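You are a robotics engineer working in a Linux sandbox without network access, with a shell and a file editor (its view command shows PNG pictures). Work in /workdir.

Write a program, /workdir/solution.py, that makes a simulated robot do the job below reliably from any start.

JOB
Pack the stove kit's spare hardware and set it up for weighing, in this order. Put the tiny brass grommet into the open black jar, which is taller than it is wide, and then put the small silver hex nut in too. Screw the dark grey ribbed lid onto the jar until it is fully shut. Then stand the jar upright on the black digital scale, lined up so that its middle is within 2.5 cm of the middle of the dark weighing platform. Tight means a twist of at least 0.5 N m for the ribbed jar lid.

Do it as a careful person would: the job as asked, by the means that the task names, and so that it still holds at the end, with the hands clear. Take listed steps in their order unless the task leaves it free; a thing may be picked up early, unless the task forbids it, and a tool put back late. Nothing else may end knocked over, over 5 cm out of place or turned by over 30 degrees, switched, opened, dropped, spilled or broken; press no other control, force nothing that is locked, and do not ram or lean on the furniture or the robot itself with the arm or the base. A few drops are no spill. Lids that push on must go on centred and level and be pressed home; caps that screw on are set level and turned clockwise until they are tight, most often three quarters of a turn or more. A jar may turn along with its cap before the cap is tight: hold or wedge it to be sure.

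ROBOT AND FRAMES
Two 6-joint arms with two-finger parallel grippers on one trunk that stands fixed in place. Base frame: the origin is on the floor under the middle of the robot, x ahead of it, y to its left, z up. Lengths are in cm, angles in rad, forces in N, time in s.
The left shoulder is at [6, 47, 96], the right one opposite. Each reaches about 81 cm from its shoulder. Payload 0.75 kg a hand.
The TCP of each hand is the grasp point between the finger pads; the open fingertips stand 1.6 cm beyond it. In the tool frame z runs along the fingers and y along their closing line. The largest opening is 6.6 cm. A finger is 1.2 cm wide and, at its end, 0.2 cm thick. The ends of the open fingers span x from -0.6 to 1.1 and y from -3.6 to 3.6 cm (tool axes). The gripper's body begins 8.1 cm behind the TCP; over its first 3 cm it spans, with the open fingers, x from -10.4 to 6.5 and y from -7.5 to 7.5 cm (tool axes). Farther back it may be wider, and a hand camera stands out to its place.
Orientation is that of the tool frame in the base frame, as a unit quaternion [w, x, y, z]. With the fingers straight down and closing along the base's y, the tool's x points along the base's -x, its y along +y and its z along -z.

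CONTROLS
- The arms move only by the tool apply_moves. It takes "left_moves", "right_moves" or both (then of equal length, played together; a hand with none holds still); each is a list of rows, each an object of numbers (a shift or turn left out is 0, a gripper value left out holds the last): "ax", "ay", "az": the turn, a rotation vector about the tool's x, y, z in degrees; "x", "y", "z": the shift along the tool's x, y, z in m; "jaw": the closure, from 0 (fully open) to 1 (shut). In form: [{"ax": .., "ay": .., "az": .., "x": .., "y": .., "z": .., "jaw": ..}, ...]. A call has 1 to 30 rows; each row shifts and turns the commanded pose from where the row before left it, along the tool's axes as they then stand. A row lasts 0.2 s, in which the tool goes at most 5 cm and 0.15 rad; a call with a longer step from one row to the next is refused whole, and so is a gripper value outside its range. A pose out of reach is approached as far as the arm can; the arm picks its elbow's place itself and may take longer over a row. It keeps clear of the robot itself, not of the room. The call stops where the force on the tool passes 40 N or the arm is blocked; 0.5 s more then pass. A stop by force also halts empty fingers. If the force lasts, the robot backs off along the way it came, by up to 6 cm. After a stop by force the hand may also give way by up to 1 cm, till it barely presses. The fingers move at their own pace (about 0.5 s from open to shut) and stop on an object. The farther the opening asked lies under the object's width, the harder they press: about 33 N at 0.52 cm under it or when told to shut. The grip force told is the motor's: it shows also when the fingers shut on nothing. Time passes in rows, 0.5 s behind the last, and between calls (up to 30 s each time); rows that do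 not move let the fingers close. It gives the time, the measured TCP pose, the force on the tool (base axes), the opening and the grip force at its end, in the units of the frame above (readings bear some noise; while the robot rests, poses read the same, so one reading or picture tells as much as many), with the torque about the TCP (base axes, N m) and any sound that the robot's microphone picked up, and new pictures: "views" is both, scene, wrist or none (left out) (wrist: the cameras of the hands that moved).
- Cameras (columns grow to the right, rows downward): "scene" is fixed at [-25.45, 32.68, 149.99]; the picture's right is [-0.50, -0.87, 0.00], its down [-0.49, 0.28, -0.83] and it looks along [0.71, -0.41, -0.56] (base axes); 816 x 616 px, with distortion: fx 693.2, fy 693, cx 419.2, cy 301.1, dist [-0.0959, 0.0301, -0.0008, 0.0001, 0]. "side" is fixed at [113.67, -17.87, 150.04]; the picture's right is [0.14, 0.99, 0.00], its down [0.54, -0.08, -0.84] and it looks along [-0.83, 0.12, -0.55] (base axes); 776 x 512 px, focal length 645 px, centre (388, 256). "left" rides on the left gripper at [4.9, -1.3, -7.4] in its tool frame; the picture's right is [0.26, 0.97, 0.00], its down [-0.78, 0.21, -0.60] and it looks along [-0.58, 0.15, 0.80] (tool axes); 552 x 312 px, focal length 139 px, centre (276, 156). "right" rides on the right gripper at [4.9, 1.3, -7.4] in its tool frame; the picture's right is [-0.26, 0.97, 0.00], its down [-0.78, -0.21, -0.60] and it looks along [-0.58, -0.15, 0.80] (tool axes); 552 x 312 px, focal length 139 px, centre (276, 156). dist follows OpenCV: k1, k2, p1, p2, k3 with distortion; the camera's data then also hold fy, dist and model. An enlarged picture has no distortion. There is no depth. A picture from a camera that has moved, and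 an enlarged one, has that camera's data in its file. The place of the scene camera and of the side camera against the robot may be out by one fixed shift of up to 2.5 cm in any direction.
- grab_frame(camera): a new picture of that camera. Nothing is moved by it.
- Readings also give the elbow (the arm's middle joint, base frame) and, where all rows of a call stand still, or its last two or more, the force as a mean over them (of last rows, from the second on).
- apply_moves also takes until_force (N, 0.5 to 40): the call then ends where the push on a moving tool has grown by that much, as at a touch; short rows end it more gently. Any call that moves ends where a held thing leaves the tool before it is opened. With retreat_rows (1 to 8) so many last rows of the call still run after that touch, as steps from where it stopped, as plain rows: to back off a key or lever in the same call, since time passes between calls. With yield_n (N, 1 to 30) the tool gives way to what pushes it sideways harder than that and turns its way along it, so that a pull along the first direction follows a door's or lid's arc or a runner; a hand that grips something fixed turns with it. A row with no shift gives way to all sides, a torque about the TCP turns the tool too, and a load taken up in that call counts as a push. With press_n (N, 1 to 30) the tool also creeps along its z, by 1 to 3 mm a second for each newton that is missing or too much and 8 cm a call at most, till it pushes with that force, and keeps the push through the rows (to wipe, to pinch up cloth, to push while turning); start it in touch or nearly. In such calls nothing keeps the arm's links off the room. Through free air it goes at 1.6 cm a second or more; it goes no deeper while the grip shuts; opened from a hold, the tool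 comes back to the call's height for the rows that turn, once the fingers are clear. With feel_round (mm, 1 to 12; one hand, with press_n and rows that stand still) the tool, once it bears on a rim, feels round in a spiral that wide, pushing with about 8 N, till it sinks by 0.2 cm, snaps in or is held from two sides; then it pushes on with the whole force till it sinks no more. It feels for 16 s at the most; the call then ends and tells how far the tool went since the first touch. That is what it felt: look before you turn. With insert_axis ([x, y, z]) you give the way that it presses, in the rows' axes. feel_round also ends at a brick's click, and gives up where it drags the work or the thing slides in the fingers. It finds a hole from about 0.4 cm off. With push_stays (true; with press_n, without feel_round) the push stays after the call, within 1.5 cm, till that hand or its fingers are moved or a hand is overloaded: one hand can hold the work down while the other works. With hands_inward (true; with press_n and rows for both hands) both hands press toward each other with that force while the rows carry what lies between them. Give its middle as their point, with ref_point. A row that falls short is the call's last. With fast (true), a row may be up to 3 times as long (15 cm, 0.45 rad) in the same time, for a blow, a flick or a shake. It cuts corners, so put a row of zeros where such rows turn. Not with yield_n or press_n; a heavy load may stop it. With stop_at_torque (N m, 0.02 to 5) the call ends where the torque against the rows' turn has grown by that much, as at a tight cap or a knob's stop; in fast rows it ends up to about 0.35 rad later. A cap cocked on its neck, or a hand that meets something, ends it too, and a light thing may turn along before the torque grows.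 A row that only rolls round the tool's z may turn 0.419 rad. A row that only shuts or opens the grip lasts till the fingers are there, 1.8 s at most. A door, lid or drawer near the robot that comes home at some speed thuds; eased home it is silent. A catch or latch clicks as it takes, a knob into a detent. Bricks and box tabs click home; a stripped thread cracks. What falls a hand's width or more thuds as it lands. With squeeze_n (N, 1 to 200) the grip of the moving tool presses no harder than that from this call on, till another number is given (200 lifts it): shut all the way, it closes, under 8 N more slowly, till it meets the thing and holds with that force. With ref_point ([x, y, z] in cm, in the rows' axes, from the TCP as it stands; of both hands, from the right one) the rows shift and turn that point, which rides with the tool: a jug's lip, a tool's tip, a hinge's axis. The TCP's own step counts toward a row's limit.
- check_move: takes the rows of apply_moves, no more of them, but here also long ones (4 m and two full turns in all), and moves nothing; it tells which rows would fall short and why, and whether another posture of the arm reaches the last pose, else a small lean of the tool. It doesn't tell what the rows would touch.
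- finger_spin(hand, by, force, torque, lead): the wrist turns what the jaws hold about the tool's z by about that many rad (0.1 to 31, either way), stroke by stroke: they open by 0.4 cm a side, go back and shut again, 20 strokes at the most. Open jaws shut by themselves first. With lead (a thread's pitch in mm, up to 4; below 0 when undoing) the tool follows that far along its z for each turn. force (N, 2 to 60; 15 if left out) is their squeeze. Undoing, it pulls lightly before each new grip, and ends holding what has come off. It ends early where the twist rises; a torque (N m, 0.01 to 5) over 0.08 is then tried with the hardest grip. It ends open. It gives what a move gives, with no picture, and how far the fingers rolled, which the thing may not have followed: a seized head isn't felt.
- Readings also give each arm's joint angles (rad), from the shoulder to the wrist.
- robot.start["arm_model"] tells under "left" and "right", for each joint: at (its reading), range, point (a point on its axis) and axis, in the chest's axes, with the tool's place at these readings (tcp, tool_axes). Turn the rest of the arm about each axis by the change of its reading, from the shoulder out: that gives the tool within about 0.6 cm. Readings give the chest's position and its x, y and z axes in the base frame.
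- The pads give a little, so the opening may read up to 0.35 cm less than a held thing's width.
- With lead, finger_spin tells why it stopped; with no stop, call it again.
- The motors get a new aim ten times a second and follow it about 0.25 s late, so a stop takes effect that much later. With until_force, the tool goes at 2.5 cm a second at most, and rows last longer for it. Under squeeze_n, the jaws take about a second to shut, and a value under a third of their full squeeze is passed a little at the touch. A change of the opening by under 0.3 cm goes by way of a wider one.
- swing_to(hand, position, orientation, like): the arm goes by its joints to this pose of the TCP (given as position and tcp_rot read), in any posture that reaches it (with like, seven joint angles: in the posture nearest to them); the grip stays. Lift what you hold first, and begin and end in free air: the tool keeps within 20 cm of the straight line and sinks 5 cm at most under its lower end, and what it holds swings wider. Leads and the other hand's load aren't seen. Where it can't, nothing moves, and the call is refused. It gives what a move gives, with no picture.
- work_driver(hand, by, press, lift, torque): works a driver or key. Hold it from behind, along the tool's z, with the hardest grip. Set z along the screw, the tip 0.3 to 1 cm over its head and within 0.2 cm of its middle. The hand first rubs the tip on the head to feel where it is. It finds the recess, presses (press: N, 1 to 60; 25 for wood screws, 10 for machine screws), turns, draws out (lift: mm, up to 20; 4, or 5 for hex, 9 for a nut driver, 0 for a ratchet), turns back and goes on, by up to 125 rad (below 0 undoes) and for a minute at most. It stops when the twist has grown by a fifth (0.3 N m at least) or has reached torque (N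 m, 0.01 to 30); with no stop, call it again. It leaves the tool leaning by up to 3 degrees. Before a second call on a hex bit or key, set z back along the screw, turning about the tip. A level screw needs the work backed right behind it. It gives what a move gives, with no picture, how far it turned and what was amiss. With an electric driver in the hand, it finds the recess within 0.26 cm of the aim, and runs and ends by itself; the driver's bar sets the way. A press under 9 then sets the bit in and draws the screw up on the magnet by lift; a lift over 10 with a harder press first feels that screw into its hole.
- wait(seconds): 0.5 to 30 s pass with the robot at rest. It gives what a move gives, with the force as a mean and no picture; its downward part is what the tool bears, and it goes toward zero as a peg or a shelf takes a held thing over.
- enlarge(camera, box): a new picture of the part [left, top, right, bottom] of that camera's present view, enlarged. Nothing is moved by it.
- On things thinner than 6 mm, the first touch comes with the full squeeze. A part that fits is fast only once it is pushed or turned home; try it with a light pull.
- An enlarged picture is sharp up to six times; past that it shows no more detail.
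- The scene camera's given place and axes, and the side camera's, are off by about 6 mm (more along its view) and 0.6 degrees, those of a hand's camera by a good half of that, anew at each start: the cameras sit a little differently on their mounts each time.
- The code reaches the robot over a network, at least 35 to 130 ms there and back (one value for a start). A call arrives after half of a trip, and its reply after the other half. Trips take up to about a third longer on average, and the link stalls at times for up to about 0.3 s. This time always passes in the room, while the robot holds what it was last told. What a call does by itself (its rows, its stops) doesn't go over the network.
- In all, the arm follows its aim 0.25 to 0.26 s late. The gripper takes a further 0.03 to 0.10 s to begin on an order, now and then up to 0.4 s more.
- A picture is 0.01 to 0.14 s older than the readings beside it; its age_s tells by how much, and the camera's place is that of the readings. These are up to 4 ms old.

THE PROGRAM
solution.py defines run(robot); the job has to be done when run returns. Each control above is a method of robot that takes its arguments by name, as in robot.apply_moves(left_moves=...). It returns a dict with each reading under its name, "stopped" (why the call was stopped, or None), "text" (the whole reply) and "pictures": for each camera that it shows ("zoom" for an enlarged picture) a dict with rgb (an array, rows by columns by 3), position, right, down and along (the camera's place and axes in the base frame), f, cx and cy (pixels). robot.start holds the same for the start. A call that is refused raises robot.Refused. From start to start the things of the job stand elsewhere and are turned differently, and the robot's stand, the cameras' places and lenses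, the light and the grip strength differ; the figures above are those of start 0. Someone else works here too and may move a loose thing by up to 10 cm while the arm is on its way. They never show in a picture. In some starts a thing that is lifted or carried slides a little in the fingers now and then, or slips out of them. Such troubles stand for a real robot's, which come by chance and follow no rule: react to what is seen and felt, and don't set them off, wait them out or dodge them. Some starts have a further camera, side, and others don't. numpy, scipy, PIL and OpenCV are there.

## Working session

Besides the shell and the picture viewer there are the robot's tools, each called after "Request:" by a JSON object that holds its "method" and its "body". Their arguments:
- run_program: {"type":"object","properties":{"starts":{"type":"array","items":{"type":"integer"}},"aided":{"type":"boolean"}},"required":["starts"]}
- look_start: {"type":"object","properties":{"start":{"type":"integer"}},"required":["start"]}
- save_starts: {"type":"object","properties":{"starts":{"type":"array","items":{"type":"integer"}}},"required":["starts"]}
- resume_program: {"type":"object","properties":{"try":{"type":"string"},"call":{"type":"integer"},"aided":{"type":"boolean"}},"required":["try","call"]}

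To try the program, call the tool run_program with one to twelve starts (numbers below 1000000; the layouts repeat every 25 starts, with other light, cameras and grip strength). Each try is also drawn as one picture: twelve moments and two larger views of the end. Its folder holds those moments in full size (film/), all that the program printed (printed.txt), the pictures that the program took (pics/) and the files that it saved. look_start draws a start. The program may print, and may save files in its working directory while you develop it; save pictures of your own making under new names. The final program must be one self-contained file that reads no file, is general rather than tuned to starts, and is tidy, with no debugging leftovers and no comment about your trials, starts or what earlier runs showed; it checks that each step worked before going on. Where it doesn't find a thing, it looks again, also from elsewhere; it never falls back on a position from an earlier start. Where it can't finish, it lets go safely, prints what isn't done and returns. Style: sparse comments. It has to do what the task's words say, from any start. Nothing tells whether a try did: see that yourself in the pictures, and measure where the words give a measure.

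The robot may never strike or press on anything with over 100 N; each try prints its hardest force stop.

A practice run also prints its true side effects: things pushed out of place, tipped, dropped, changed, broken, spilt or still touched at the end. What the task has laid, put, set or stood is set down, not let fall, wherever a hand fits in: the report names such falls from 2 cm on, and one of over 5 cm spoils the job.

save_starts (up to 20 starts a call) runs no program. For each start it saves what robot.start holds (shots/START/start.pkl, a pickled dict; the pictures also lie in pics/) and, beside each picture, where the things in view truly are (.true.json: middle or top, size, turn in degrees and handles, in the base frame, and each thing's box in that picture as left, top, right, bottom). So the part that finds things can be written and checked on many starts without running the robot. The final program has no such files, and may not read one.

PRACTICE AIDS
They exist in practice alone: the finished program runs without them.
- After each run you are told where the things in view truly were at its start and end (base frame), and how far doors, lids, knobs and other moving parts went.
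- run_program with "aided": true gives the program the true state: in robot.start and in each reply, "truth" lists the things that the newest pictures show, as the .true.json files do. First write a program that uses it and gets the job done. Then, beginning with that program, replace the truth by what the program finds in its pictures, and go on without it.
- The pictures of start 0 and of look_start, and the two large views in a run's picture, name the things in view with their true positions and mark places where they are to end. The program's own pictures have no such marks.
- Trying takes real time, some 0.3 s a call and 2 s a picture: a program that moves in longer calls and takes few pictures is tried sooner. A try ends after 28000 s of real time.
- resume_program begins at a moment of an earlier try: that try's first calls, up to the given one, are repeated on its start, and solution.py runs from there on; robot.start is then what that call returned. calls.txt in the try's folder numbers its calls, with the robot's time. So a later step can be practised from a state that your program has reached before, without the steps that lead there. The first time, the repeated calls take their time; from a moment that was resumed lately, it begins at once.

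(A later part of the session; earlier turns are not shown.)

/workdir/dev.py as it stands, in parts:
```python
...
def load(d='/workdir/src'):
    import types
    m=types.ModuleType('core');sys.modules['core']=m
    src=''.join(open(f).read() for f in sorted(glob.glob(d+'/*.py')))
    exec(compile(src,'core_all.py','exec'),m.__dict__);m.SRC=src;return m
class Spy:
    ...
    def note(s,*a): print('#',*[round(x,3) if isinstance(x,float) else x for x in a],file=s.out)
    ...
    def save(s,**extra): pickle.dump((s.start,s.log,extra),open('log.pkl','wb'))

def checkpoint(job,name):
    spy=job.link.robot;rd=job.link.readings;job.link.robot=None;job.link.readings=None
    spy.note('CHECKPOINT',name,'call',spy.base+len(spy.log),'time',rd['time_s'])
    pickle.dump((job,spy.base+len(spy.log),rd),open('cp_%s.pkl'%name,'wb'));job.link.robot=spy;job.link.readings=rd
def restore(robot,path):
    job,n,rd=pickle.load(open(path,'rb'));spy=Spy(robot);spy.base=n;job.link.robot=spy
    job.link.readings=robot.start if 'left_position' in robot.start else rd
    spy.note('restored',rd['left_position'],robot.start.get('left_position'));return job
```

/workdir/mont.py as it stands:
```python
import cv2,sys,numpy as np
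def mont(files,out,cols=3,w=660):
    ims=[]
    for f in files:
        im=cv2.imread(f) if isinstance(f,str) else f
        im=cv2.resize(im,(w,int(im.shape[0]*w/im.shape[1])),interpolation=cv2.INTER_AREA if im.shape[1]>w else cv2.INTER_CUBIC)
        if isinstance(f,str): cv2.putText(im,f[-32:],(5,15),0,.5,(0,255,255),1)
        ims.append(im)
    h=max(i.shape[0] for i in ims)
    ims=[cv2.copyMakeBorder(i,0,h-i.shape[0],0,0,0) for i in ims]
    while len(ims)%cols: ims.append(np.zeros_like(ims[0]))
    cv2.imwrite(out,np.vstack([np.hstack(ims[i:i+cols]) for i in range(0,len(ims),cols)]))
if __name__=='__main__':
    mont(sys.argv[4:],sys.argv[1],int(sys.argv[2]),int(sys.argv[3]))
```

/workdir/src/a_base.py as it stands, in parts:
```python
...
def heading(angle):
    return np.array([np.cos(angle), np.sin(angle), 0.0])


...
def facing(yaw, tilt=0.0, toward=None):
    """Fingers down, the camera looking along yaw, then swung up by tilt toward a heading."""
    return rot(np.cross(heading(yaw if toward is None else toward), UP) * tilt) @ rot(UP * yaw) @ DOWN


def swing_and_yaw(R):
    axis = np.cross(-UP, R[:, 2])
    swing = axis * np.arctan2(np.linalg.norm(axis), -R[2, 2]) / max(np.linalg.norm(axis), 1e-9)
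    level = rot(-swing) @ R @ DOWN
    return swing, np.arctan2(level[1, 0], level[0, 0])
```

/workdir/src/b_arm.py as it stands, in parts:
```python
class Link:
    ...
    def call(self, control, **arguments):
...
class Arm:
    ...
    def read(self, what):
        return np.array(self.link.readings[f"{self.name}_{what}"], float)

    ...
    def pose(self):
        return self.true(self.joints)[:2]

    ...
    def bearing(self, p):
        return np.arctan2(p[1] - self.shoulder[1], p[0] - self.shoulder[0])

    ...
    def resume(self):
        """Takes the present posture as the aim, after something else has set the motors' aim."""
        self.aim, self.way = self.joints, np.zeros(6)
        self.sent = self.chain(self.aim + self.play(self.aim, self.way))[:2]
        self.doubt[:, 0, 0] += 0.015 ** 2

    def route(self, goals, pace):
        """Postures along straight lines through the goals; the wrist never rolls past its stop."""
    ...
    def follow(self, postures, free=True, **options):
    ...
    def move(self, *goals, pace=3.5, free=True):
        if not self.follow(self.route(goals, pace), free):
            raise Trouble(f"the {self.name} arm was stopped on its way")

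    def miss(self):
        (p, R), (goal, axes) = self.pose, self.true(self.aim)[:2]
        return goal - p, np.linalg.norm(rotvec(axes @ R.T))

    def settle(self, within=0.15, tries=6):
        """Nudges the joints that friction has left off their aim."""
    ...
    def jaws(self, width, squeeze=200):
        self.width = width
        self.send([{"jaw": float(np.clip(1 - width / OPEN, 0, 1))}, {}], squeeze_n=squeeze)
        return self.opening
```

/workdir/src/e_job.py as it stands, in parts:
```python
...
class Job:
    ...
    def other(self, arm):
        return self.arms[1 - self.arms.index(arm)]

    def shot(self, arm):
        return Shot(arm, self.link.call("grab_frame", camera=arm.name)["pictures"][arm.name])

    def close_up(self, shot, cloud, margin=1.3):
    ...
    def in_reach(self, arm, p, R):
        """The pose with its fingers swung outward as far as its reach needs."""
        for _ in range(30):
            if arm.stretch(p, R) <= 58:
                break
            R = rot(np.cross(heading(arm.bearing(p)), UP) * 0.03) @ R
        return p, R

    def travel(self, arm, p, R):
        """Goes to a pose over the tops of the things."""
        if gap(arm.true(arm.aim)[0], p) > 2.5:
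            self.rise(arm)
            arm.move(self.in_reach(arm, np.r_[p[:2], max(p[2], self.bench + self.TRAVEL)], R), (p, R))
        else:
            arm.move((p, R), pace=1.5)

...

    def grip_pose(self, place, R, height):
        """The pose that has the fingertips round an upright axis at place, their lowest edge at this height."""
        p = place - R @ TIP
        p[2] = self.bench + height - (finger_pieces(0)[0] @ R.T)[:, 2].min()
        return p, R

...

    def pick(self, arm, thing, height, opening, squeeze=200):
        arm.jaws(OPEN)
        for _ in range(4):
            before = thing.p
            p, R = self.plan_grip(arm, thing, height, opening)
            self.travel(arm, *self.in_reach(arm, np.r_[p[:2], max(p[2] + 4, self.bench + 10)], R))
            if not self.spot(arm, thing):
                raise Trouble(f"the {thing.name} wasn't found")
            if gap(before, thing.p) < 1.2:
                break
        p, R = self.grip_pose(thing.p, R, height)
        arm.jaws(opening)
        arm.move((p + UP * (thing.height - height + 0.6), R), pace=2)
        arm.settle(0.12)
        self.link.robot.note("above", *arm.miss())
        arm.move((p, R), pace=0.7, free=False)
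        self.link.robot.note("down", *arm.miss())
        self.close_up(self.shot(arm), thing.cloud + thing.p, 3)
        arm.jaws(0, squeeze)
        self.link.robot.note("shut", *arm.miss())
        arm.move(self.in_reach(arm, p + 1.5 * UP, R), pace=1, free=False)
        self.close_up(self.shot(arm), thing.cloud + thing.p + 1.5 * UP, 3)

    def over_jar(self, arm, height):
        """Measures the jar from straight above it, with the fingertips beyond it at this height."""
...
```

```bash
cd /workdir && for s in 1 4 8; do echo == $s; sed -n '/^# 8[56]/,$p' runs/008_start$s/out.txt | cut -c1-170 | grep -v '^    ' | tail -22; done; echo; sed -n '/CHECKPOINT/,$p' runs/008_start22/out.txt | cut -c1-170
```

```text
== 1
# 86.22 [ 49.6  -23.2   86.22] [26.2   7.8  86.22] [42.6   8.   86.22] [33.4  11.6  86.22]
# [ 0.46 -0.16 -0.02 -0.37 -1.47 -3.69  0.14 -0.21  0.04] [-0.24 -0.    0.59] [0.06 0.1  0.04]
# [-1.55 -0.3  -0.16  3.67  0.63  0.87  0.1  -0.29 -0.03] [-0.15 -0.01  0.07] [-0.2  -0.21  0.01]
47 87.7 apply l 2  [25.57, 36.25, 109.41] F [1.0, -1.2, 6.0] M -0.01 w 6.59 0.0
# CHECKPOINT survey call 47 time 87.7
48 88.8 apply l 2 {'squeeze_n': 200} [25.55, 36.26, 109.38] F [-0.6, -1.5, 4.2] M -0.02 w 6.59 0.0
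Traceback (most recent call last):
  File "solution.py", line 14, in run
  File "core_all.py", line 737, in pick
  File "core_all.py", line 665, in travel
  File "core_all.py", line 235, in move
  File "core_all.py", line 217, in route
  File "core_all.py", line 150, in solve
core.Trouble: the left arm can't reach [ 41.   -2.  102.7]
== 4
47 84.2 apply l 2  [25.53, 36.7, 109.0] F [10.3, -5.7, 9.2] M -0.05 w 6.62 0.0
# CHECKPOINT survey call 47 time 84.2
48 85.2 apply l 2 {'squeeze_n': 200} [25.51, 36.71, 108.98] F [9.8, -5.6, 8.6] M -0.03 w 6.62 0.1
49 88.8 apply l 15  [33.77, 20.78, 96.5] F [2.0, -2.0, 7.6] M 0.1 w 6.62 0.1
# spot grommet [33.79 20.59 85.83] 0.428 1.0
52 90.2 apply l 2 {'squeeze_n': 200} [33.72, 20.81, 96.41] F [2.7, -0.9, 7.0] M 0.04 w 3.22 0.0
53 91.8 apply l 5  [33.5, 20.73, 88.99] F [2.9, -2.8, 6.7] M 0.05 w 3.22 0.0
# above [-0.01  0.08  0.  ] 0.01
54 93.0 apply l 3  [33.42, 20.8, 87.69] F [3.3, -3.1, 12.2] M -0.03 w 3.22 0.4
# down [ 0.09 -0.01 -0.04] 0.004
57 95.8 apply l 2 {'squeeze_n': 15} [33.31, 20.86, 87.68] F [-4.8, 4.3, 8.4] M 0.0 w 1.21 12.9
# shut [ 0.19 -0.05 -0.04] 0.004
58 96.9 apply l 3  [33.29, 20.94, 88.82] F [-0.8, 1.7, -9.8] M 0.0 w 1.17 12.5
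61 98.4 apply l 4  [33.47, 20.9, 95.46] F [1.1, -1.7, 7.0] M 0.01 w 0.0 25.8 stopped in row 4 (left hand): the held thing left the tool; the commanded pose is now the mea
Traceback (most recent call last):
  File "solution.py", line 15, in run
  File "core_all.py", line 767, in drop_in
  File "core_all.py", line 760, in over_jar
  File "core_all.py", line 664, in travel
  File "core_all.py", line 651, in rise
  File "core_all.py", line 236, in move
core.Trouble: the left arm was stopped on its way
== 8
# 86.268 [36.   19.4  86.27] [26.4  10.8  86.27] [42.4   8.2  86.27] [43.6  18.6  86.27]
# [-0.12  0.02 -0.36  0.08  2.21 -4.66  0.05  0.02 -0.25] [-0.15  0.27  0.01] [0.   0.01 0.05]
# [-1.1  -0.46 -0.17  3.54  1.58 -2.29  0.03 -0.2   0.01] [ 0.19 -0.14 -0.11] [-0.47  0.04 -0.03]
47 87.5 apply l 2  [26.5, 35.81, 109.15] F [7.8, -4.2, 7.4] M -0.05 w 6.59 0.0
# CHECKPOINT survey call 47 time 87.5
48 88.6 apply l 2 {'squeeze_n': 200} [26.49, 35.82, 109.14] F [7.3, -6.1, 5.9] M -0.05 w 6.59 0.1
49 91.1 apply l 9  [36.4, 19.26, 96.33] F [2.5, -0.5, 6.1] M 0.02 w 6.59 0.1
# spot grommet [35.79 19.49 86.27] 0.664 0.461
Traceback (most recent call last):
  File "solution.py", line 14, in run
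  File "core_all.py", line 739, in pick
core.Trouble: the grommet wasn't found

# CHECKPOINT survey call 47 time 84.7
48 85.7 apply l 2 {'squeeze_n': 200} [26.71, 35.76, 108.97] F [7.3, -3.6, 6.0] M 0.02 w 6.62 0.0
49 88.1 apply l 9  [43.42, 26.54, 96.2] F [1.2, -1.1, 6.3] M 0.08 w 6.62 0.0
# spot grommet [42.7  27.2  86.07] 0.539 1.0
52 89.5 apply l 2 {'squeeze_n': 200} [43.39, 26.53, 95.96] F [-5.2, 2.5, 1.5] M 0.03 w 3.21 0.2
53 91.0 apply l 5  [43.52, 26.3, 89.03] F [3.3, -2.2, 6.3] M -0.02 w 3.21 0.0
54 92.0 apply l 2  [43.38, 26.44, 88.9] F [15.9, -8.8, -2.3] M 0.05 w 3.21 0.0
# above [ 0.03 -0.03  0.04] 0.005
55 93.2 apply l 3  [43.44, 26.34, 87.61] F [3.2, -1.0, 10.0] M 0.04 w 3.21 0.0
# down [-0.03  0.04 -0.01] 0.004
58 96.0 apply l 2 {'squeeze_n': 15} [43.47, 26.39, 87.61] F [1.1, 0.2, 7.9] M 0.05 w 1.2 13.0
# shut [-0.04  0.01  0.05] 0.002
59 97.1 apply l 3  [43.26, 26.5, 88.98] F [-1.2, 0.4, -9.0] M -0.02 w 1.19 13.2
62 98.7 apply l 4  [43.36, 26.48, 99.01] F [0.3, 0.1, -8.4] M 0.01 w 1.19 13.5
63 100.7 apply l 7  [34.99, 13.54, 98.48] F [1.4, -0.8, 5.1] M -0.01 w 1.19 13.3
# spot jar [31.65 17.99 86.07] 0.867 0.58
66 102.7 apply l 6  [31.97, 16.96, 96.02] F [1.6, -2.1, 6.1] M 0.01 w 1.19 13.1
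67 103.7 apply l 2  [32.17, 17.07, 96.04] F [4.3, -5.7, -4.9] M -0.02 w 1.19 13.8
# over [-0.05 -0.02 -0.03] 0.004
68 105.3 apply l 5  [32.15, 17.07, 93.74] F [0.0, -0.6, 5.6] M 0.03 w 1.19 13.0
# in [-0.02 -0.04 -0.03] 0.006
71 106.6 apply l 2 {'squeeze_n': 200} [32.16, 17.08, 93.62] F [1.6, -0.9, 5.1] M 0.02 w 1.68 0.0
72 108.2 apply l 5  [32.17, 17.13, 97.01] F [0.3, -0.5, -9.2] M -0.03 w 1.68 0.1
73 109.2 apply l 2  [32.2, 17.12, 99.03] F [0.1, -0.7, -9.3] M -0.04 w 1.68 0.0
74 110.6 apply l 4  [35.02, 13.99, 98.35] F [-7.8, 10.5, -1.7] M -0.02 w 1.68 0.0
# spot jar [31.7  18.01 86.07] 0.868 0.56
77 112.0 apply l 2 {'squeeze_n': 200} [35.01, 13.93, 98.27] F [-9.4, 12.5, -3.3] M 0.0 w 6.58 0.1
78 115.4 apply l 14  [26.1, 12.75, 96.31] F [0.8, -1.2, 6.7] M 0.01 w 6.58 0.0
# spot nut [25.61 13.7  86.07] 0.681 1.0
81 116.8 apply l 2 {'squeeze_n': 200} [26.07, 12.78, 96.2] F [-1.0, 4.0, 1.7] M -0.03 w 3.21 0.1
82 118.4 apply l 5  [25.94, 12.95, 89.12] F [0.3, -2.1, 6.4] M 0.11 w 3.21 0.1
# above [-0.03  0.11 -0.06] 0.004
83 119.8 apply l 4  [25.94, 12.97, 87.65] F [0.1, -3.6, 6.3] M 0.06 w 3.21 0.0
# down [-0.01  0.09 -0.07] 0.004
86 121.1 apply l 2 {'squeeze_n': 200} [25.91, 13.05, 87.6] F [1.5, -3.3, 10.3] M -0.03 w 1.73 33.2
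# shut [0.06 0.03 0.05] 0.002
87 122.3 apply l 3  [25.94, 13.06, 89.08] F [0.5, -1.1, -8.7] M 0.03 w 1.73 33.1
90 123.8 apply l 4  [25.94, 13.16, 99.03] F [0.9, 0.3, -8.4] M -0.02 w 1.5 32.5
91 127.2 apply l 14  [35.1, 13.46, 98.51] F [0.0, -0.5, 5.6] M 0.04 w 1.5 33.2
# spot jar [31.63 17.96 86.07] 0.867 0.529
94 129.3 apply l 6  [32.11, 16.96, 96.04] F [-0.1, 1.7, 3.9] M 0.04 w 1.5 32.6
# over [-0.02  0.07 -0.06] 0.004
95 131.1 apply l 6  [32.06, 17.02, 93.32] F [0.2, -0.2, 5.9] M 0.09 w 1.5 32.6
# in [ 0.03 -0.05 -0.04] 0.003
98 132.2 apply l 2 {'squeeze_n': 200} [32.09, 17.04, 93.31] F [-5.0, 5.0, 5.0] M 0.04 w 1.69 0.0
99 133.8 apply l 5  [32.2, 17.05, 97.06] F [0.7, -0.1, -8.6] M -0.04 w 1.93 0.0
100 134.8 apply l 2  [32.21, 17.09, 99.02] F [0.0, -0.2, -8.3] M -0.03 w 1.93 0.0
101 136.2 apply l 4  [34.99, 13.74, 98.37] F [-5.0, 6.0, 2.3] M 0.01 w 1.93 0.1
# spot jar [31.64 17.88 86.07] 0.839 0.627
# CHECKPOINT parts call 103 time 136.2
```

```bash
cd /workdir && grep 'held thing' runs/008_start4/out.txt; ls runs/008_start{4,8,22}/pics/*.png | sed 's/.*\///' | tr '\n' ' ' | tail -c 900; python3 mont.py v/a.png 4 495 $(ls runs/008_start4/pics/*.png | tail -6) $(ls runs/008_start8/pics/*.png | tail -2) $(ls runs/008_start22/pics/*.png | tail -24)
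```

```text
61 98.4 apply l 4  [33.47, 20.9, 95.46] F [1.1, -1.7, 7.0] M 0.01 w 0.0 25.8 stopped in row 4 (left hand): the held thing left the tool; the commanded pose is now the measured one
eft.png 114_right.png 120_left.png 121_zoom.png 000_left.png 000_right.png 000_scene.png 000_side.png 007_left.png 008_zoom.png 010_left.png 013_left.png 015_left.png 016_zoom.png 019_left.png 021_left.png 024_left.png 025_zoom.png 027_left.png 028_zoom.png 032_right.png 033_zoom.png 035_right.png 038_right.png 040_right.png 041_zoom.png 044_right.png 046_right.png 049_right.png 050_zoom.png 052_right.png 053_zoom.png 060_left.png 061_zoom.png 066_left.png 067_zoom.png 071_left.png 072_zoom.png 000_left.png 000_right.png 000_scene.png 000_side.png 007_left.png 008_zoom.png 010_left.png 013_left.png 015_left.png 016_zoom.png 019_left.png 021_left.png 024_left.png 025_zoom.png 027_left.png 028_zoom.png 032_right.png 033_zoom.png 035_right.png 038_right.png 040_right.png 041_zoom.png 044_right.png 046_right.png 049_right.png 050_zoom.png 052_right.png 053_zoom.png 060_left.png 061_zoom.png 
```

View /workdir/v/a.png

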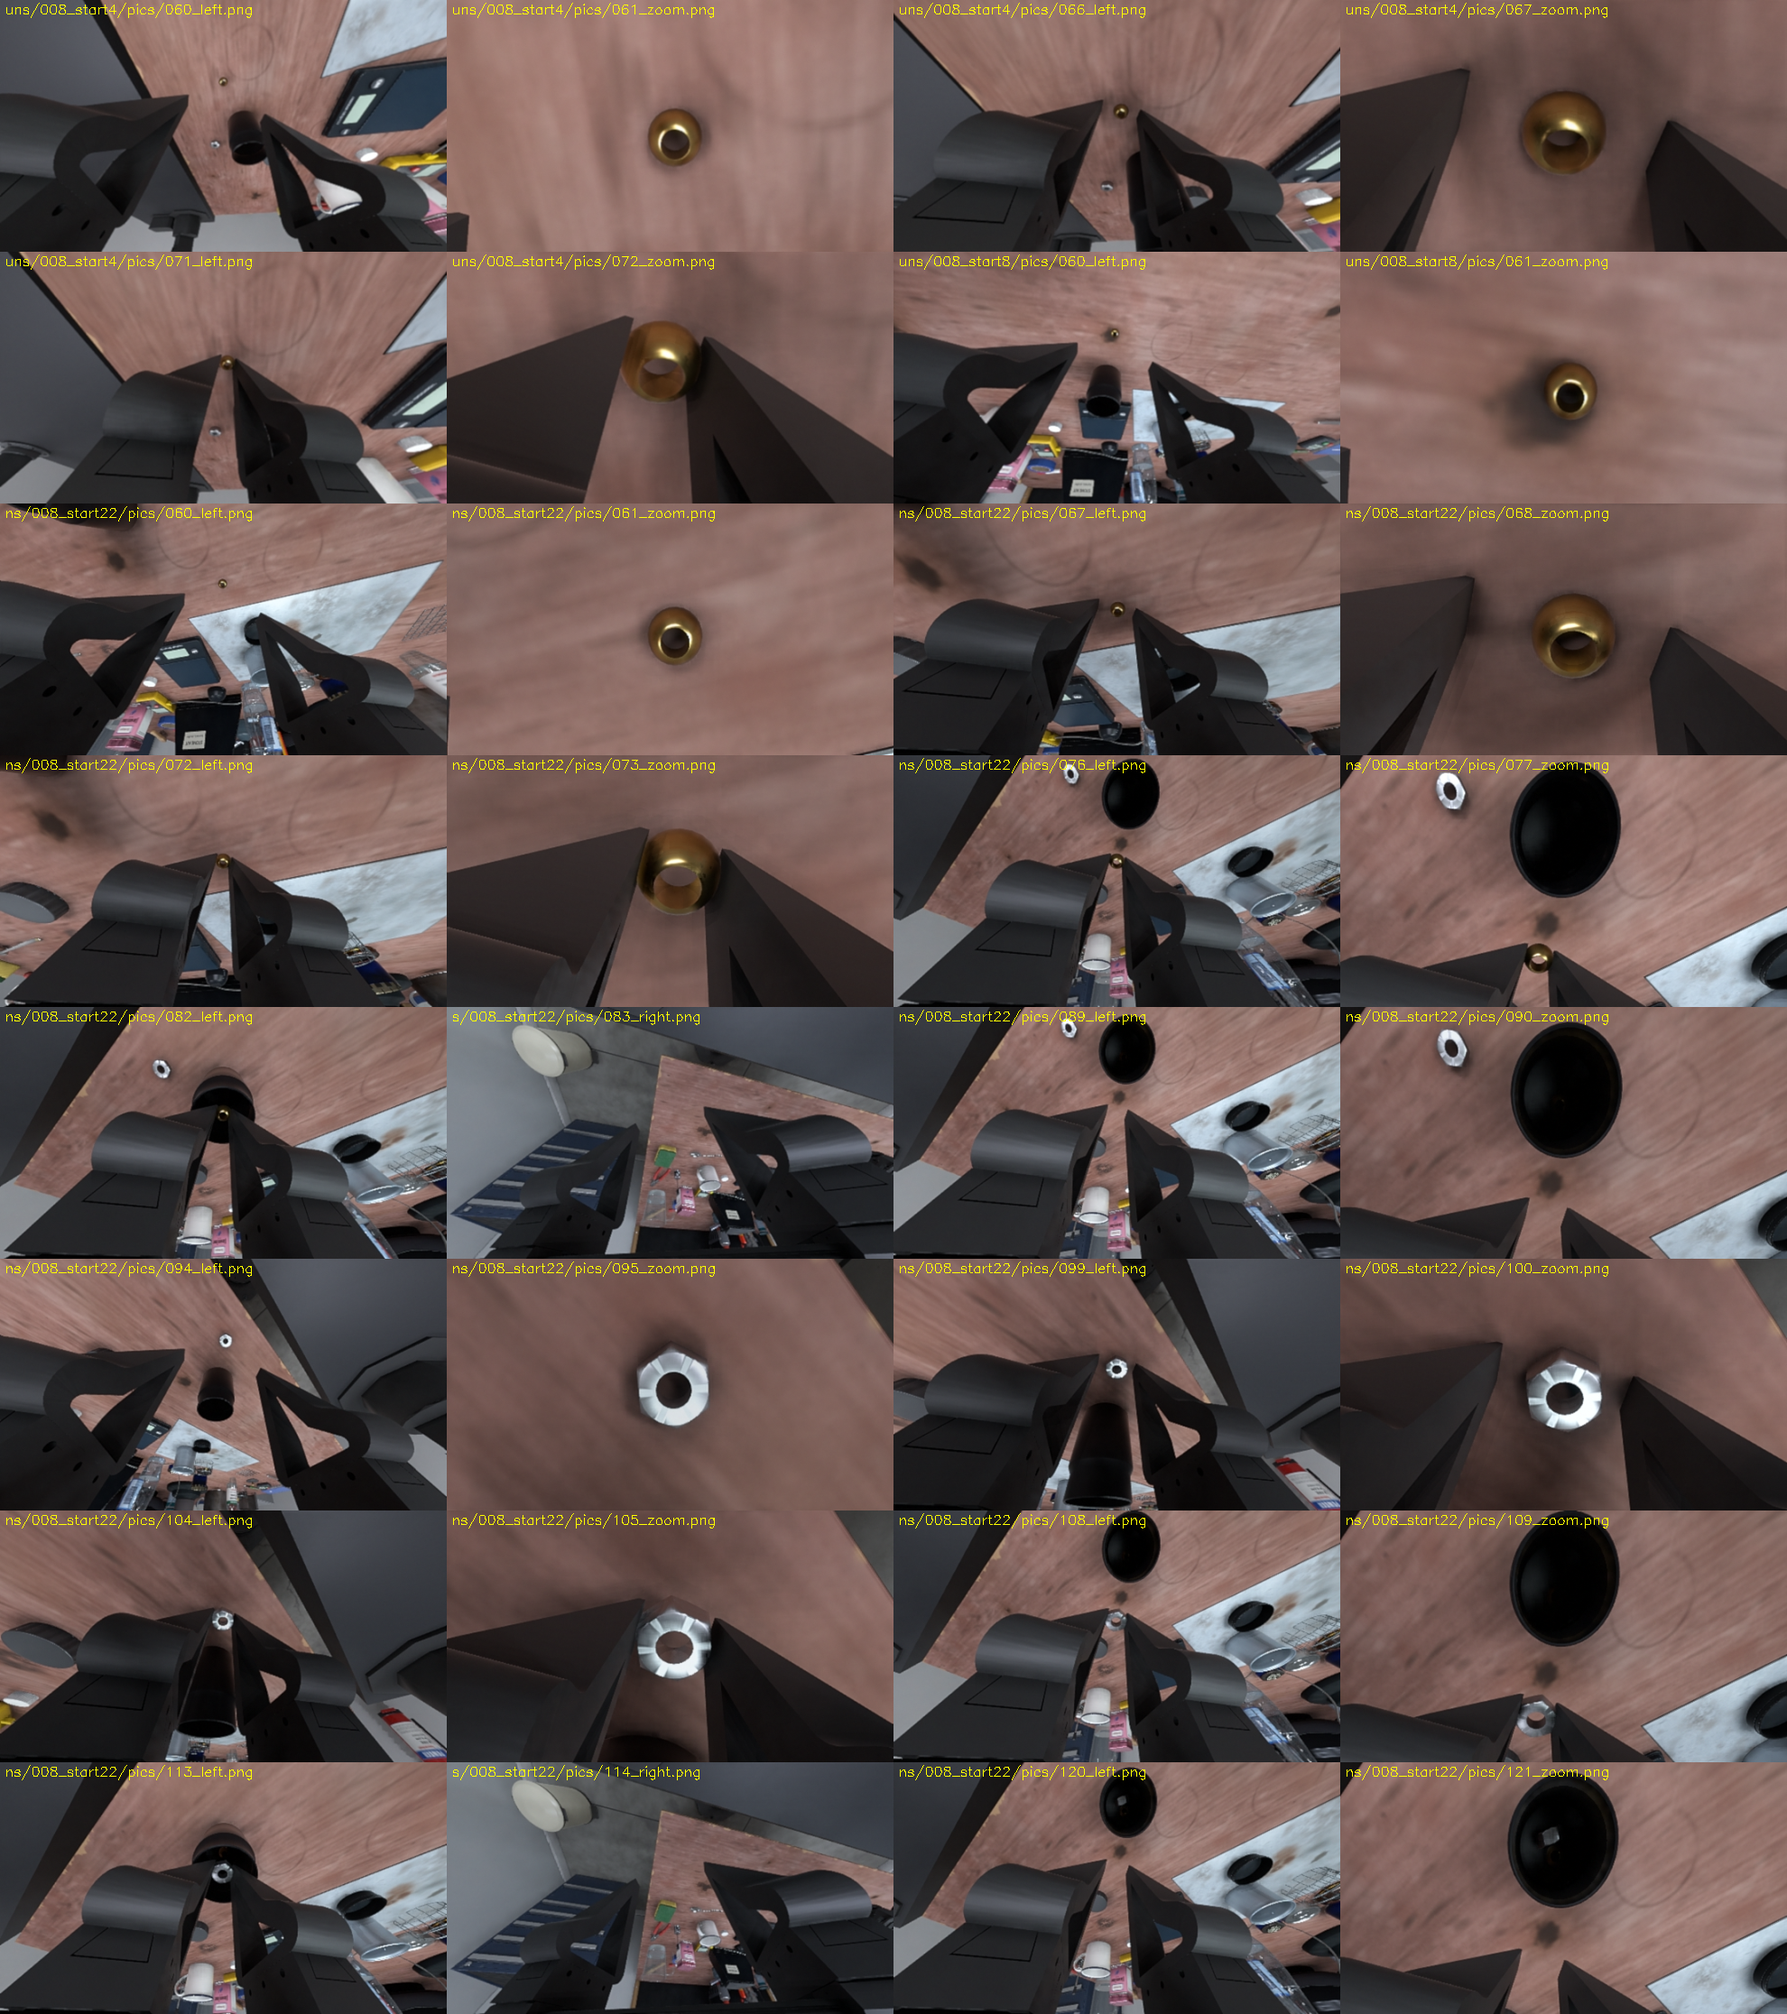

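```bash
cd /workdir && python3 - <<'EOF'
e=open('src/e_job.py').read()
e=e.replace("def grip_pose(self, place, R, height):","def grip_pose(self, place, R, height, across=TIP[0]):").replace("p = place - R @ TIP\n","p = place - R @ [across, 0, TIP[2]]\n")
e=e.replace("def pick(self, arm, thing, height, opening, squeeze=200):","def pick(self, arm, thing, height, opening, squeeze=200, across=TIP[0]):")
e=e.replace("        p, R = self.grip_pose(thing.p, R, height)\n        arm.jaws","        p, R = self.grip_pose(thing.p, R, height, across)\n        arm.jaws")
e=e.replace("""        arm.move(self.in_reach(arm, p + 1.5 * UP, R), pace=1, free=False)
        self.close_up(self.shot(arm), thing.cloud + thing.p + 1.5 * UP, 3)
""","""        arm.move((p + 1.5 * UP, R), pace=1, free=False)
        self.close_up(self.shot(arm), thing.cloud + thing.p + 1.5 * UP, 1.5)
        return p, R
""")
open('src/e_job.py','w').write(e)
EOF
cat > solution.py <<'EOF'
import sys; sys.path.insert(0,'/workdir')
import dev; C=dev.load(); from core import *
import time,traceback
def run(robot):
    J=dev.restore(robot,'/workdir/runs/008_start22/cp_parts.pkl');spy=J.link.robot;L=J.link
    try:
        arm=J.arms[0];lid=J.lid;jar=J.jar
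        p,R=J.pick(arm,lid,.6,OPEN)
        spy.note('tilt',np.degrees(np.linalg.norm(swing_and_yaw(R)[0])))
        to=np.array([38,9,J.bench]);p=p+to-lid.p
        arm.move((p+1.5*UP,R),pace=2);arm.move((p-.05*UP,R),pace=.7,free=False);arm.jaws(OPEN);lid.p=to
        arm.move((p+3*UP,R),pace=1.5,free=False)
        p,R=J.pick(arm,lid,.6,OPEN,across=0)
        spy.note('tilt',np.degrees(np.linalg.norm(swing_and_yaw(R)[0])))
        R=J.over_jar(arm,11)
        p,R=J.grip_pose(jar.p,R,jar.height+.6+.7,0)
        arm.move((p+2*UP,R),(p,R),pace=2);arm.settle(.07);spy.note('over',*arm.miss())
        J.close_up(J.shot(arm),jar.cloud+jar.p,1.5)
        o=J.other(arm);q=jar.p-13*heading(o.bearing(jar.p))+13*UP
        q=jar.p-16*heading(o.bearing(jar.p))+7*UP
        J.travel(o,q,facing(o.bearing(jar.p),.85))
        J.close_up(J.shot(o),jar.cloud+jar.p+UP,2)
        dev.checkpoint(J,'lid')
        for d in np.arange(.3,2.5,.3):
            arm.move((p-d*UP,R),pace=.7,free=False);spy.note('lid bottom',arm.pose[0][2]-J.bench-2.2,arm.miss()[0])
            if arm.miss()[0][2]<-.45: break
        J.close_up(J.shot(o),jar.cloud+jar.p+UP,2)
        for i in range(4):
            L.call('finger_spin',hand='left',by=2.0,force=15,torque=.08,lead=3);arm.resume()
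            spy.note('tcp',arm.pose[0]-jar.p,arm.joints)
            J.close_up(J.shot(o),jar.cloud+jar.p+UP,2)
    except Exception: traceback.print_exc(file=spy.out)
    finally: spy.save(fix=[a.fix for a in J.arms],z=J.bench)
EOF
```

```text
(no output)
```

Request:
{"method": "resume_program", "body": {"try": "008_start22", "call": 103}}

```text
start 22: the program ran to its end; ended at 367 s after 69 calls; force stops 0; side effects: none; picture: runs/009_start22/film.png
truly, at the start (base frame, cm): brass grommet middle [43.2, 27.0, 86.4], turned 43.0 degrees; black parts jar middle [32.0, 17.9, 89.8], turned 21.0 degrees; nut middle [26.0, 13.6, 86.4], turned -9.0 degrees; scale platform top [62.2, 14.0, 87.8], turned -90.0 degrees; shallow black cup middle [52.8, 31.6, 87.1], turned -90.0 degrees; aluminium pot middle [61.1, 31.3, 89.1], turned -90.0 degrees; scale power button middle [54.2, 18.3, 87.6], slid to -0.0 (shut 0.0, open 0.2); aluminium heat sheet middle [59.4, 38.0, 86.1], turned -90.0 degrees; small mesh pot stand middle [63.9, 41.8, 88.0], turned -62.0 degrees; scale tare button middle [54.2, 9.7, 87.6], slid to -0.0 (shut 0.0, open 0.2); black digital scale middle [60.0, 14.0, 86.9], turned -90.0 degrees; sponge middle [54.0, -31.5, 87.6]; ribbed jar lid middle [43.0, 3.0, 86.8], turned -90.0 degrees; thermometer probe middle [75.6, 27.2, 98.1], turned -90.0 degrees; clear water bottle middle [75.2, 27.9, 95.8], turned -90.0 degrees; braided probe lead middle [76.3, 26.2, 93.7]
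truly, at the end (base frame, cm): brass grommet middle [32.9, 17.1, 86.8], turned -74.0 degrees; black parts jar middle [33.1, 17.3, 89.8], turned -76.0 degrees; nut middle [33.3, 18.1, 87.2], turned 160.0 degrees; scale platform top [62.2, 14.0, 87.8], turned -90.0 degrees; ribbed jar lid middle [33.1, 17.3, 93.4], turned 160.0 degrees; scale power button middle [54.2, 18.3, 87.6], slid to -0.0 (shut 0.0, open 0.2); scale tare button middle [54.2, 9.7, 87.6], slid to -0.0 (shut 0.0, open 0.2); shallow black cup middle [52.8, 31.6, 87.1], turned -90.0 degrees; black digital scale middle [60.0, 14.0, 86.9], turned -90.0 degrees; aluminium pot middle [61.1, 31.3, 89.1], turned -90.0 degrees; teaspoon middle [50.5, -15.0, 86.7], turned -87.0 degrees; aluminium heat sheet middle [59.4, 38.0, 86.1], turned -90.0 degrees; white bottle cap middle [64.0, 0.5, 86.7], turned -90.0 degrees; enamel mug middle [60.0, -12.0, 90.0], turned -120.0 degrees; small mesh pot stand middle [63.9, 41.8, 88.0], turned -62.0 degrees; dark weighing dish middle [75.3, 16.9, 87.5], turned -90.0 degrees
truly, parts that move: scale power button slides from 0 (shut) to 2 (open) mm: -0 at the start, -0 to -0 on the way, -0 at the end; scale tare button slides from 0 (shut) to 2 (open) mm: -0 at the start, -0 to -0 on the way, -0 at the end; thermometer power button slides from 0 (shut) to 2 (open) mm: -0 at the start, -0 to -0 on the way, -0 at the end; thermometer unit button slides from 0 (shut) to 2 (open) mm: -0 at the start, -0 to -0 on the way, -0 at the end
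```

```bash
cd /workdir && cat runs/009_start22/out.txt | cut -c1-400; python3 mont.py v/a.png 4 495 $(ls runs/009_start22/pics/*zoom.png | tail -16)
```

```text
# restored [34.99, 13.74, 98.37] [34.97, 13.72, 98.37]
104 137.6 apply l 2 {'squeeze_n': 200} [34.96, 13.69, 98.27] F [-8.5, 10.3, -2.7] M -0.06 w 6.58 0.0
105 139.4 apply l 6  [43.02, 2.25, 96.41] F [-17.1, 22.5, -6.8] M 0.0 w 6.58 0.1
# spot lid [42.78  3.3  86.07] 0.87 0.986
108 140.6 apply l 2 {'squeeze_n': 200} [43.02, 2.24, 96.41] F [-10.8, 12.7, -2.3] M 0.0 w 6.58 0.1
109 142.2 apply l 5  [42.93, 2.15, 90.05] F [-13.8, 16.7, -1.0] M -0.01 w 6.58 0.1
# above [-0.04 -0.06 -0.07] 0.005
110 143.5 apply l 4  [42.89, 2.05, 88.41] F [2.9, -4.1, 5.2] M 0.01 w 6.58 0.1
# down [-0.01  0.06 -0.04] 0.003
113 144.9 apply l 2 {'squeeze_n': 200} [42.89, 2.06, 88.39] F [-1.3, 1.8, 5.8] M -0.02 w 5.5 33.4
# shut [0.02 0.02 0.02] 0.004
114 146.1 apply l 3  [42.81, 2.15, 89.75] F [-0.6, 1.2, -8.3] M -0.03 w 5.5 32.7
# tilt 3.438
117 147.8 apply l 5  [38.08, 7.9, 89.72] F [13.0, -18.2, -1.5] M 0.02 w 5.5 33.2
118 149.2 apply l 4  [38.21, 7.88, 88.48] F [1.8, -3.3, 5.4] M 0.03 w 5.5 33.0
119 150.4 apply l 2 {'squeeze_n': 200} [38.21, 7.88, 88.43] F [1.6, -2.5, 5.7] M 0.05 w 6.6 0.0
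120 151.8 apply l 4  [38.15, 7.97, 91.22] F [-0.4, 0.3, -8.5] M -0.01 w 6.6 0.2
121 152.7 apply l 2 {'squeeze_n': 200} [38.17, 7.95, 91.27] F [-0.6, -0.7, -6.9] M 0.03 w 6.6 0.0
122 154.3 apply l 5  [38.28, 7.92, 95.97] F [-13.6, 17.6, -5.8] M -0.03 w 6.6 0.1
# spot lid [38.05  8.92 86.07] 0.87 0.98
125 155.5 apply l 2 {'squeeze_n': 200} [38.29, 7.91, 95.99] F [-11.6, 15.7, -4.2] M -0.03 w 6.6 0.0
126 157.2 apply l 5  [38.2, 7.98, 90.03] F [2.2, -1.9, 5.7] M 0.05 w 6.6 0.0
127 158.2 apply l 2  [38.09, 8.03, 89.86] F [9.6, -11.0, 3.3] M -0.04 w 6.6 0.0
# above [ 0.09 -0.01  0.11] 0.005
128 159.6 apply l 4  [38.1, 7.99, 88.26] F [2.8, -2.1, 6.2] M 0.02 w 6.6 0.0
# down [-0.02  0.06 -0.02] 0.002
131 161.3 apply l 2 {'squeeze_n': 200} [38.09, 8.0, 88.21] F [0.8, -0.2, 7.5] M 0.04 w 5.52 32.7
# shut [0.02 0.01 0.04] 0.004
132 162.5 apply l 3  [38.08, 7.93, 89.89] F [8.3, -10.2, -4.5] M 0.0 w 5.52 32.9
# tilt 0.0
135 164.1 apply l 4  [38.07, 7.99, 99.05] F [-1.3, 0.4, -8.4] M 0.02 w 5.52 33.0
136 165.4 apply l 4  [35.02, 13.41, 97.59] F [7.0, -8.5, 1.7] M 0.1 w 5.52 33.1
# spot jar [31.69 17.94 86.07] 0.842 0.575
139 167.5 apply l 6  [31.9, 17.25, 96.83] F [5.3, -5.6, 4.4] M 0.01 w 5.52 32.7
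140 168.5 apply l 2  [31.99, 17.21, 96.82] F [-2.6, 2.2, 0.6] M -0.01 w 5.52 33.0
141 169.4 apply l 2  [32.02, 17.21, 96.83] F [-5.0, 6.3, -0.9] M -0.01 w 5.52 32.5
142 170.4 apply l 2  [32.0, 17.22, 96.9] F [-6.4, 8.6, -2.3] M -0.04 w 5.52 32.9
143 171.4 apply l 2  [31.93, 17.3, 96.66] F [0.9, -1.1, 4.5] M 0.02 w 5.52 33.0
144 172.4 apply l 2  [32.07, 17.16, 96.63] F [-8.7, 11.8, -3.3] M 0.01 w 5.52 32.6
145 173.4 apply l 2  [31.97, 17.25, 96.41] F [5.2, -6.7, 3.8] M 0.03 w 5.52 33.0
# over [ 0.04 -0.    0.1 ] 0.001
148 177.1 apply r 15  [26.56, 2.41, 92.81] F [2.3, 2.3, 6.9] M -0.04 w 6.62 0.1
# CHECKPOINT lid call 150 time 177.1
151 178.3 apply l 2  [31.99, 17.24, 96.24] F [0.9, -0.1, 5.6] M -0.01 w 5.52 32.9
# lid bottom 8.056 [ 0.04 -0.01 -0.06]
152 179.2 apply l 2  [31.98, 17.19, 95.96] F [1.8, -1.4, 5.8] M 0.06 w 5.52 33.3
# lid bottom 7.709 [-0.    0.04 -0.01]
153 180.2 apply l 2  [31.92, 17.23, 95.65] F [1.7, -0.5, 6.3] M 0.01 w 5.52 32.2
# lid bottom 7.413 [ 0.04 -0.   -0.01]
154 181.2 apply l 2  [31.97, 17.19, 95.37] F [1.2, -1.5, 6.4] M 0.02 w 5.52 32.4
# lid bottom 7.115 [ 0.02  0.02 -0.01]
155 182.2 apply l 2  [31.98, 17.15, 95.1] F [1.6, -2.0, 5.7] M 0.02 w 5.52 32.6
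# lid bottom 6.914 [-0.01  0.06 -0.11]
156 183.2 apply l 2  [31.96, 17.2, 94.73] F [1.5, -0.2, 6.3] M -0.01 w 5.52 33.1
# lid bottom 6.426 [0.04 0.   0.07]
157 184.2 apply l 2  [32.0, 17.17, 94.71] F [2.6, -3.3, 14.8] M 0.02 w 5.52 32.7
# lid bottom 6.426 [-0.02  0.06 -0.23]
158 185.2 apply l 2  [32.04, 17.12, 94.69] F [5.3, -6.4, 19.1] M 0.05 w 5.52 32.9
# lid bottom 6.447 [-0.07  0.12 -0.55]
161 216.2 finge l 0 {'by': 2.0, 'force': 15, 'torque': 0.08, 'lead': 3} [32.31, 16.88, 93.67] F [-1.2, 1.6, -0.1] M 0.03 w 6.61 0.1 fingers rolled: 0.367 strokes: 2 stopped: the twist at the wrist rose to the torque asked for
# tcp [ 0.36 -0.27  7.62] [ 0.87  0.19  1.75 -0.05  1.18 -1.19]
164 271.4 finge l 0 {'by': 2.0, 'force': 15, 'torque': 0.08, 'lead': 3} [32.57, 16.63, 92.86] F [1.3, -2.0, 5.4] M 0.06 w 6.61 0.0 fingers rolled: 1.326 strokes: 3 stopped: the twist at the wrist rose to the torque asked for
# tcp [ 0.59 -0.59  6.79] [ 0.88  0.21  1.75 -0.06  1.16 -2.99]
167 324.1 finge l 0 {'by': 2.0, 'force': 15, 'torque': 0.08, 'lead': 3} [32.88, 16.53, 92.05] F [-0.2, 1.3, -0.9] M -0.02 w 6.61 0.1 fingers rolled: 0.105 strokes: 2 stopped: the twist at the wrist rose to the torque asked for
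# tcp [ 0.93 -0.66  5.95] [ 0.88  0.23  1.75 -0.07  1.14 -2.2 ]
170 366.4 finge l 0 {'by': 2.0, 'force': 15, 'torque': 0.08, 'lead': 3} [33.22, 16.25, 89.73] F [-1.3, 1.2, 3.0] M 0.0 w 6.61 0.1 fingers rolled: 0.14 strokes: 2 stopped: the twist at the wrist rose to the torque asked for
# tcp [ 1.26 -0.89  3.66] [ 0.89  0.28  1.75 -0.09  1.1  -3.06]
```

View /workdir/v/a.png

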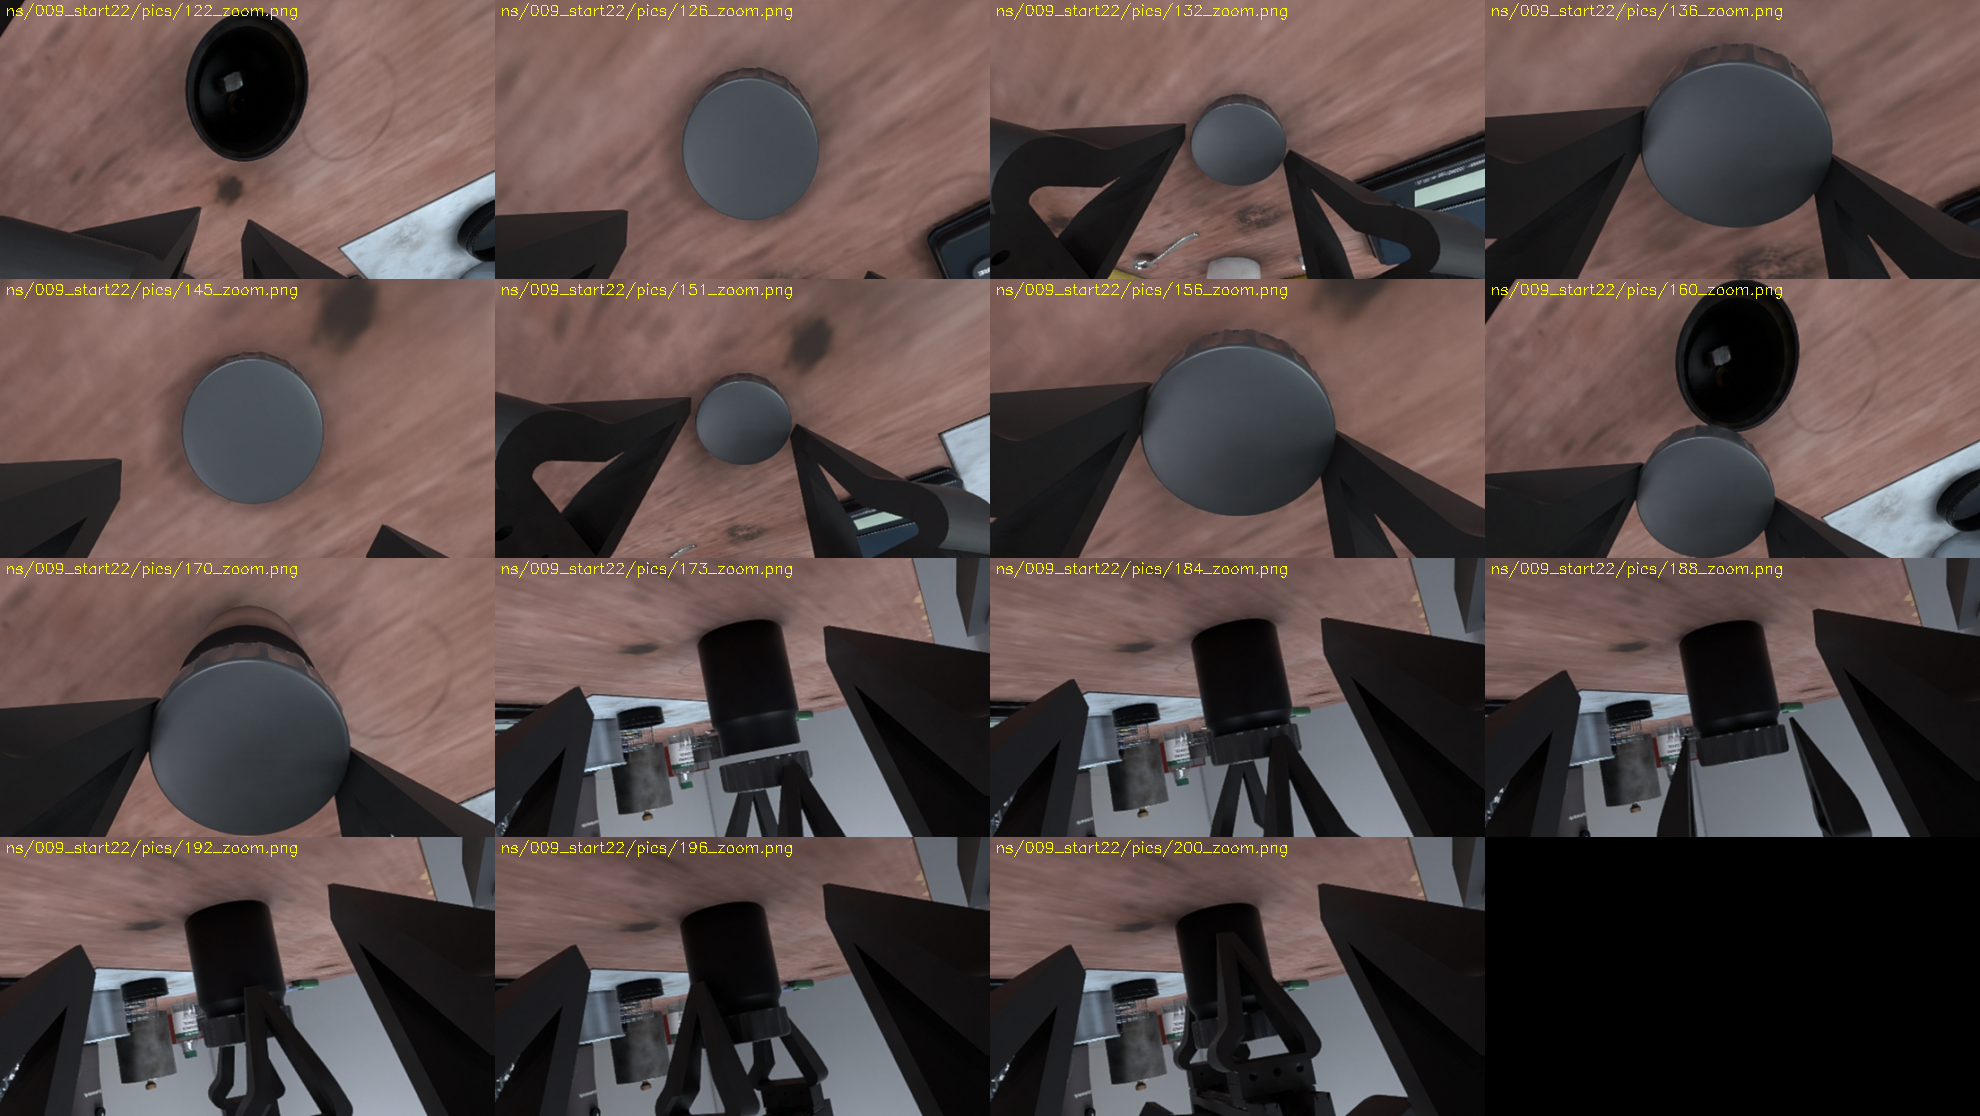

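```bash
cd /workdir && python3 - <<'EOF'
d=open('dev.py').read()
d+='''
def truth(job,arm,*names):
    r=job.link.call('grab_frame',camera=arm if isinstance(arm,str) else arm.name);T=r.get('truth',[])
    if isinstance(T,dict): T=T.get('things',T)
    return [(t['centre'],t['yaw'],t['tilt']) for n in names or ('ribbed jar lid','black parts jar') for t in T if t['name']==n]
'''
open('dev.py','w').write(d)
EOF
cat > solution.py <<'EOF'
import sys; sys.path.insert(0,'/workdir')
import dev; C=dev.load(); from core import *
import time,traceback
def run(robot):
    J=dev.restore(robot,'/workdir/runs/009_start22/cp_lid.pkl');spy=J.link.robot;L=J.link
    try:
        arm=J.arms[0];lid=J.lid;jar=J.jar;o=J.other(arm);b=arm.bearing(jar.p)
        P=lambda h,roll:J.grip_pose(jar.p,facing(b+roll),h+.6,0)
        arm.move(P(8.3,2.8));arm.settle(.1)
        arm.move(P(6.1,2.8),pace=.5,free=False);spy.note(arm.miss()[0],dev.truth(J,o))
        h=6.1
        for k in range(2):
            for roll in np.arange(2.4,-2.9,-.4):
                arm.follow(arm.route([P(h,roll)],1),False);spy.note(round(roll,1),arm.pose[0][2]-J.bench-2.2,arm.miss()[1],dev.truth(J,o))
                h=max(5.5,min(h,arm.pose[0][2]-J.bench-2.2-.35))
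            z=arm.pose[0][2]-J.bench-2.2
            arm.move(P(z,roll),free=False);arm.jaws(OPEN);arm.move(P(z,2.8));arm.settle(.1);arm.jaws(0);h=z-.3
    except Exception: traceback.print_exc(file=spy.out)
    finally: spy.save(fix=[a.fix for a in J.arms],z=J.bench)
EOF
```

```text
(no output)
```

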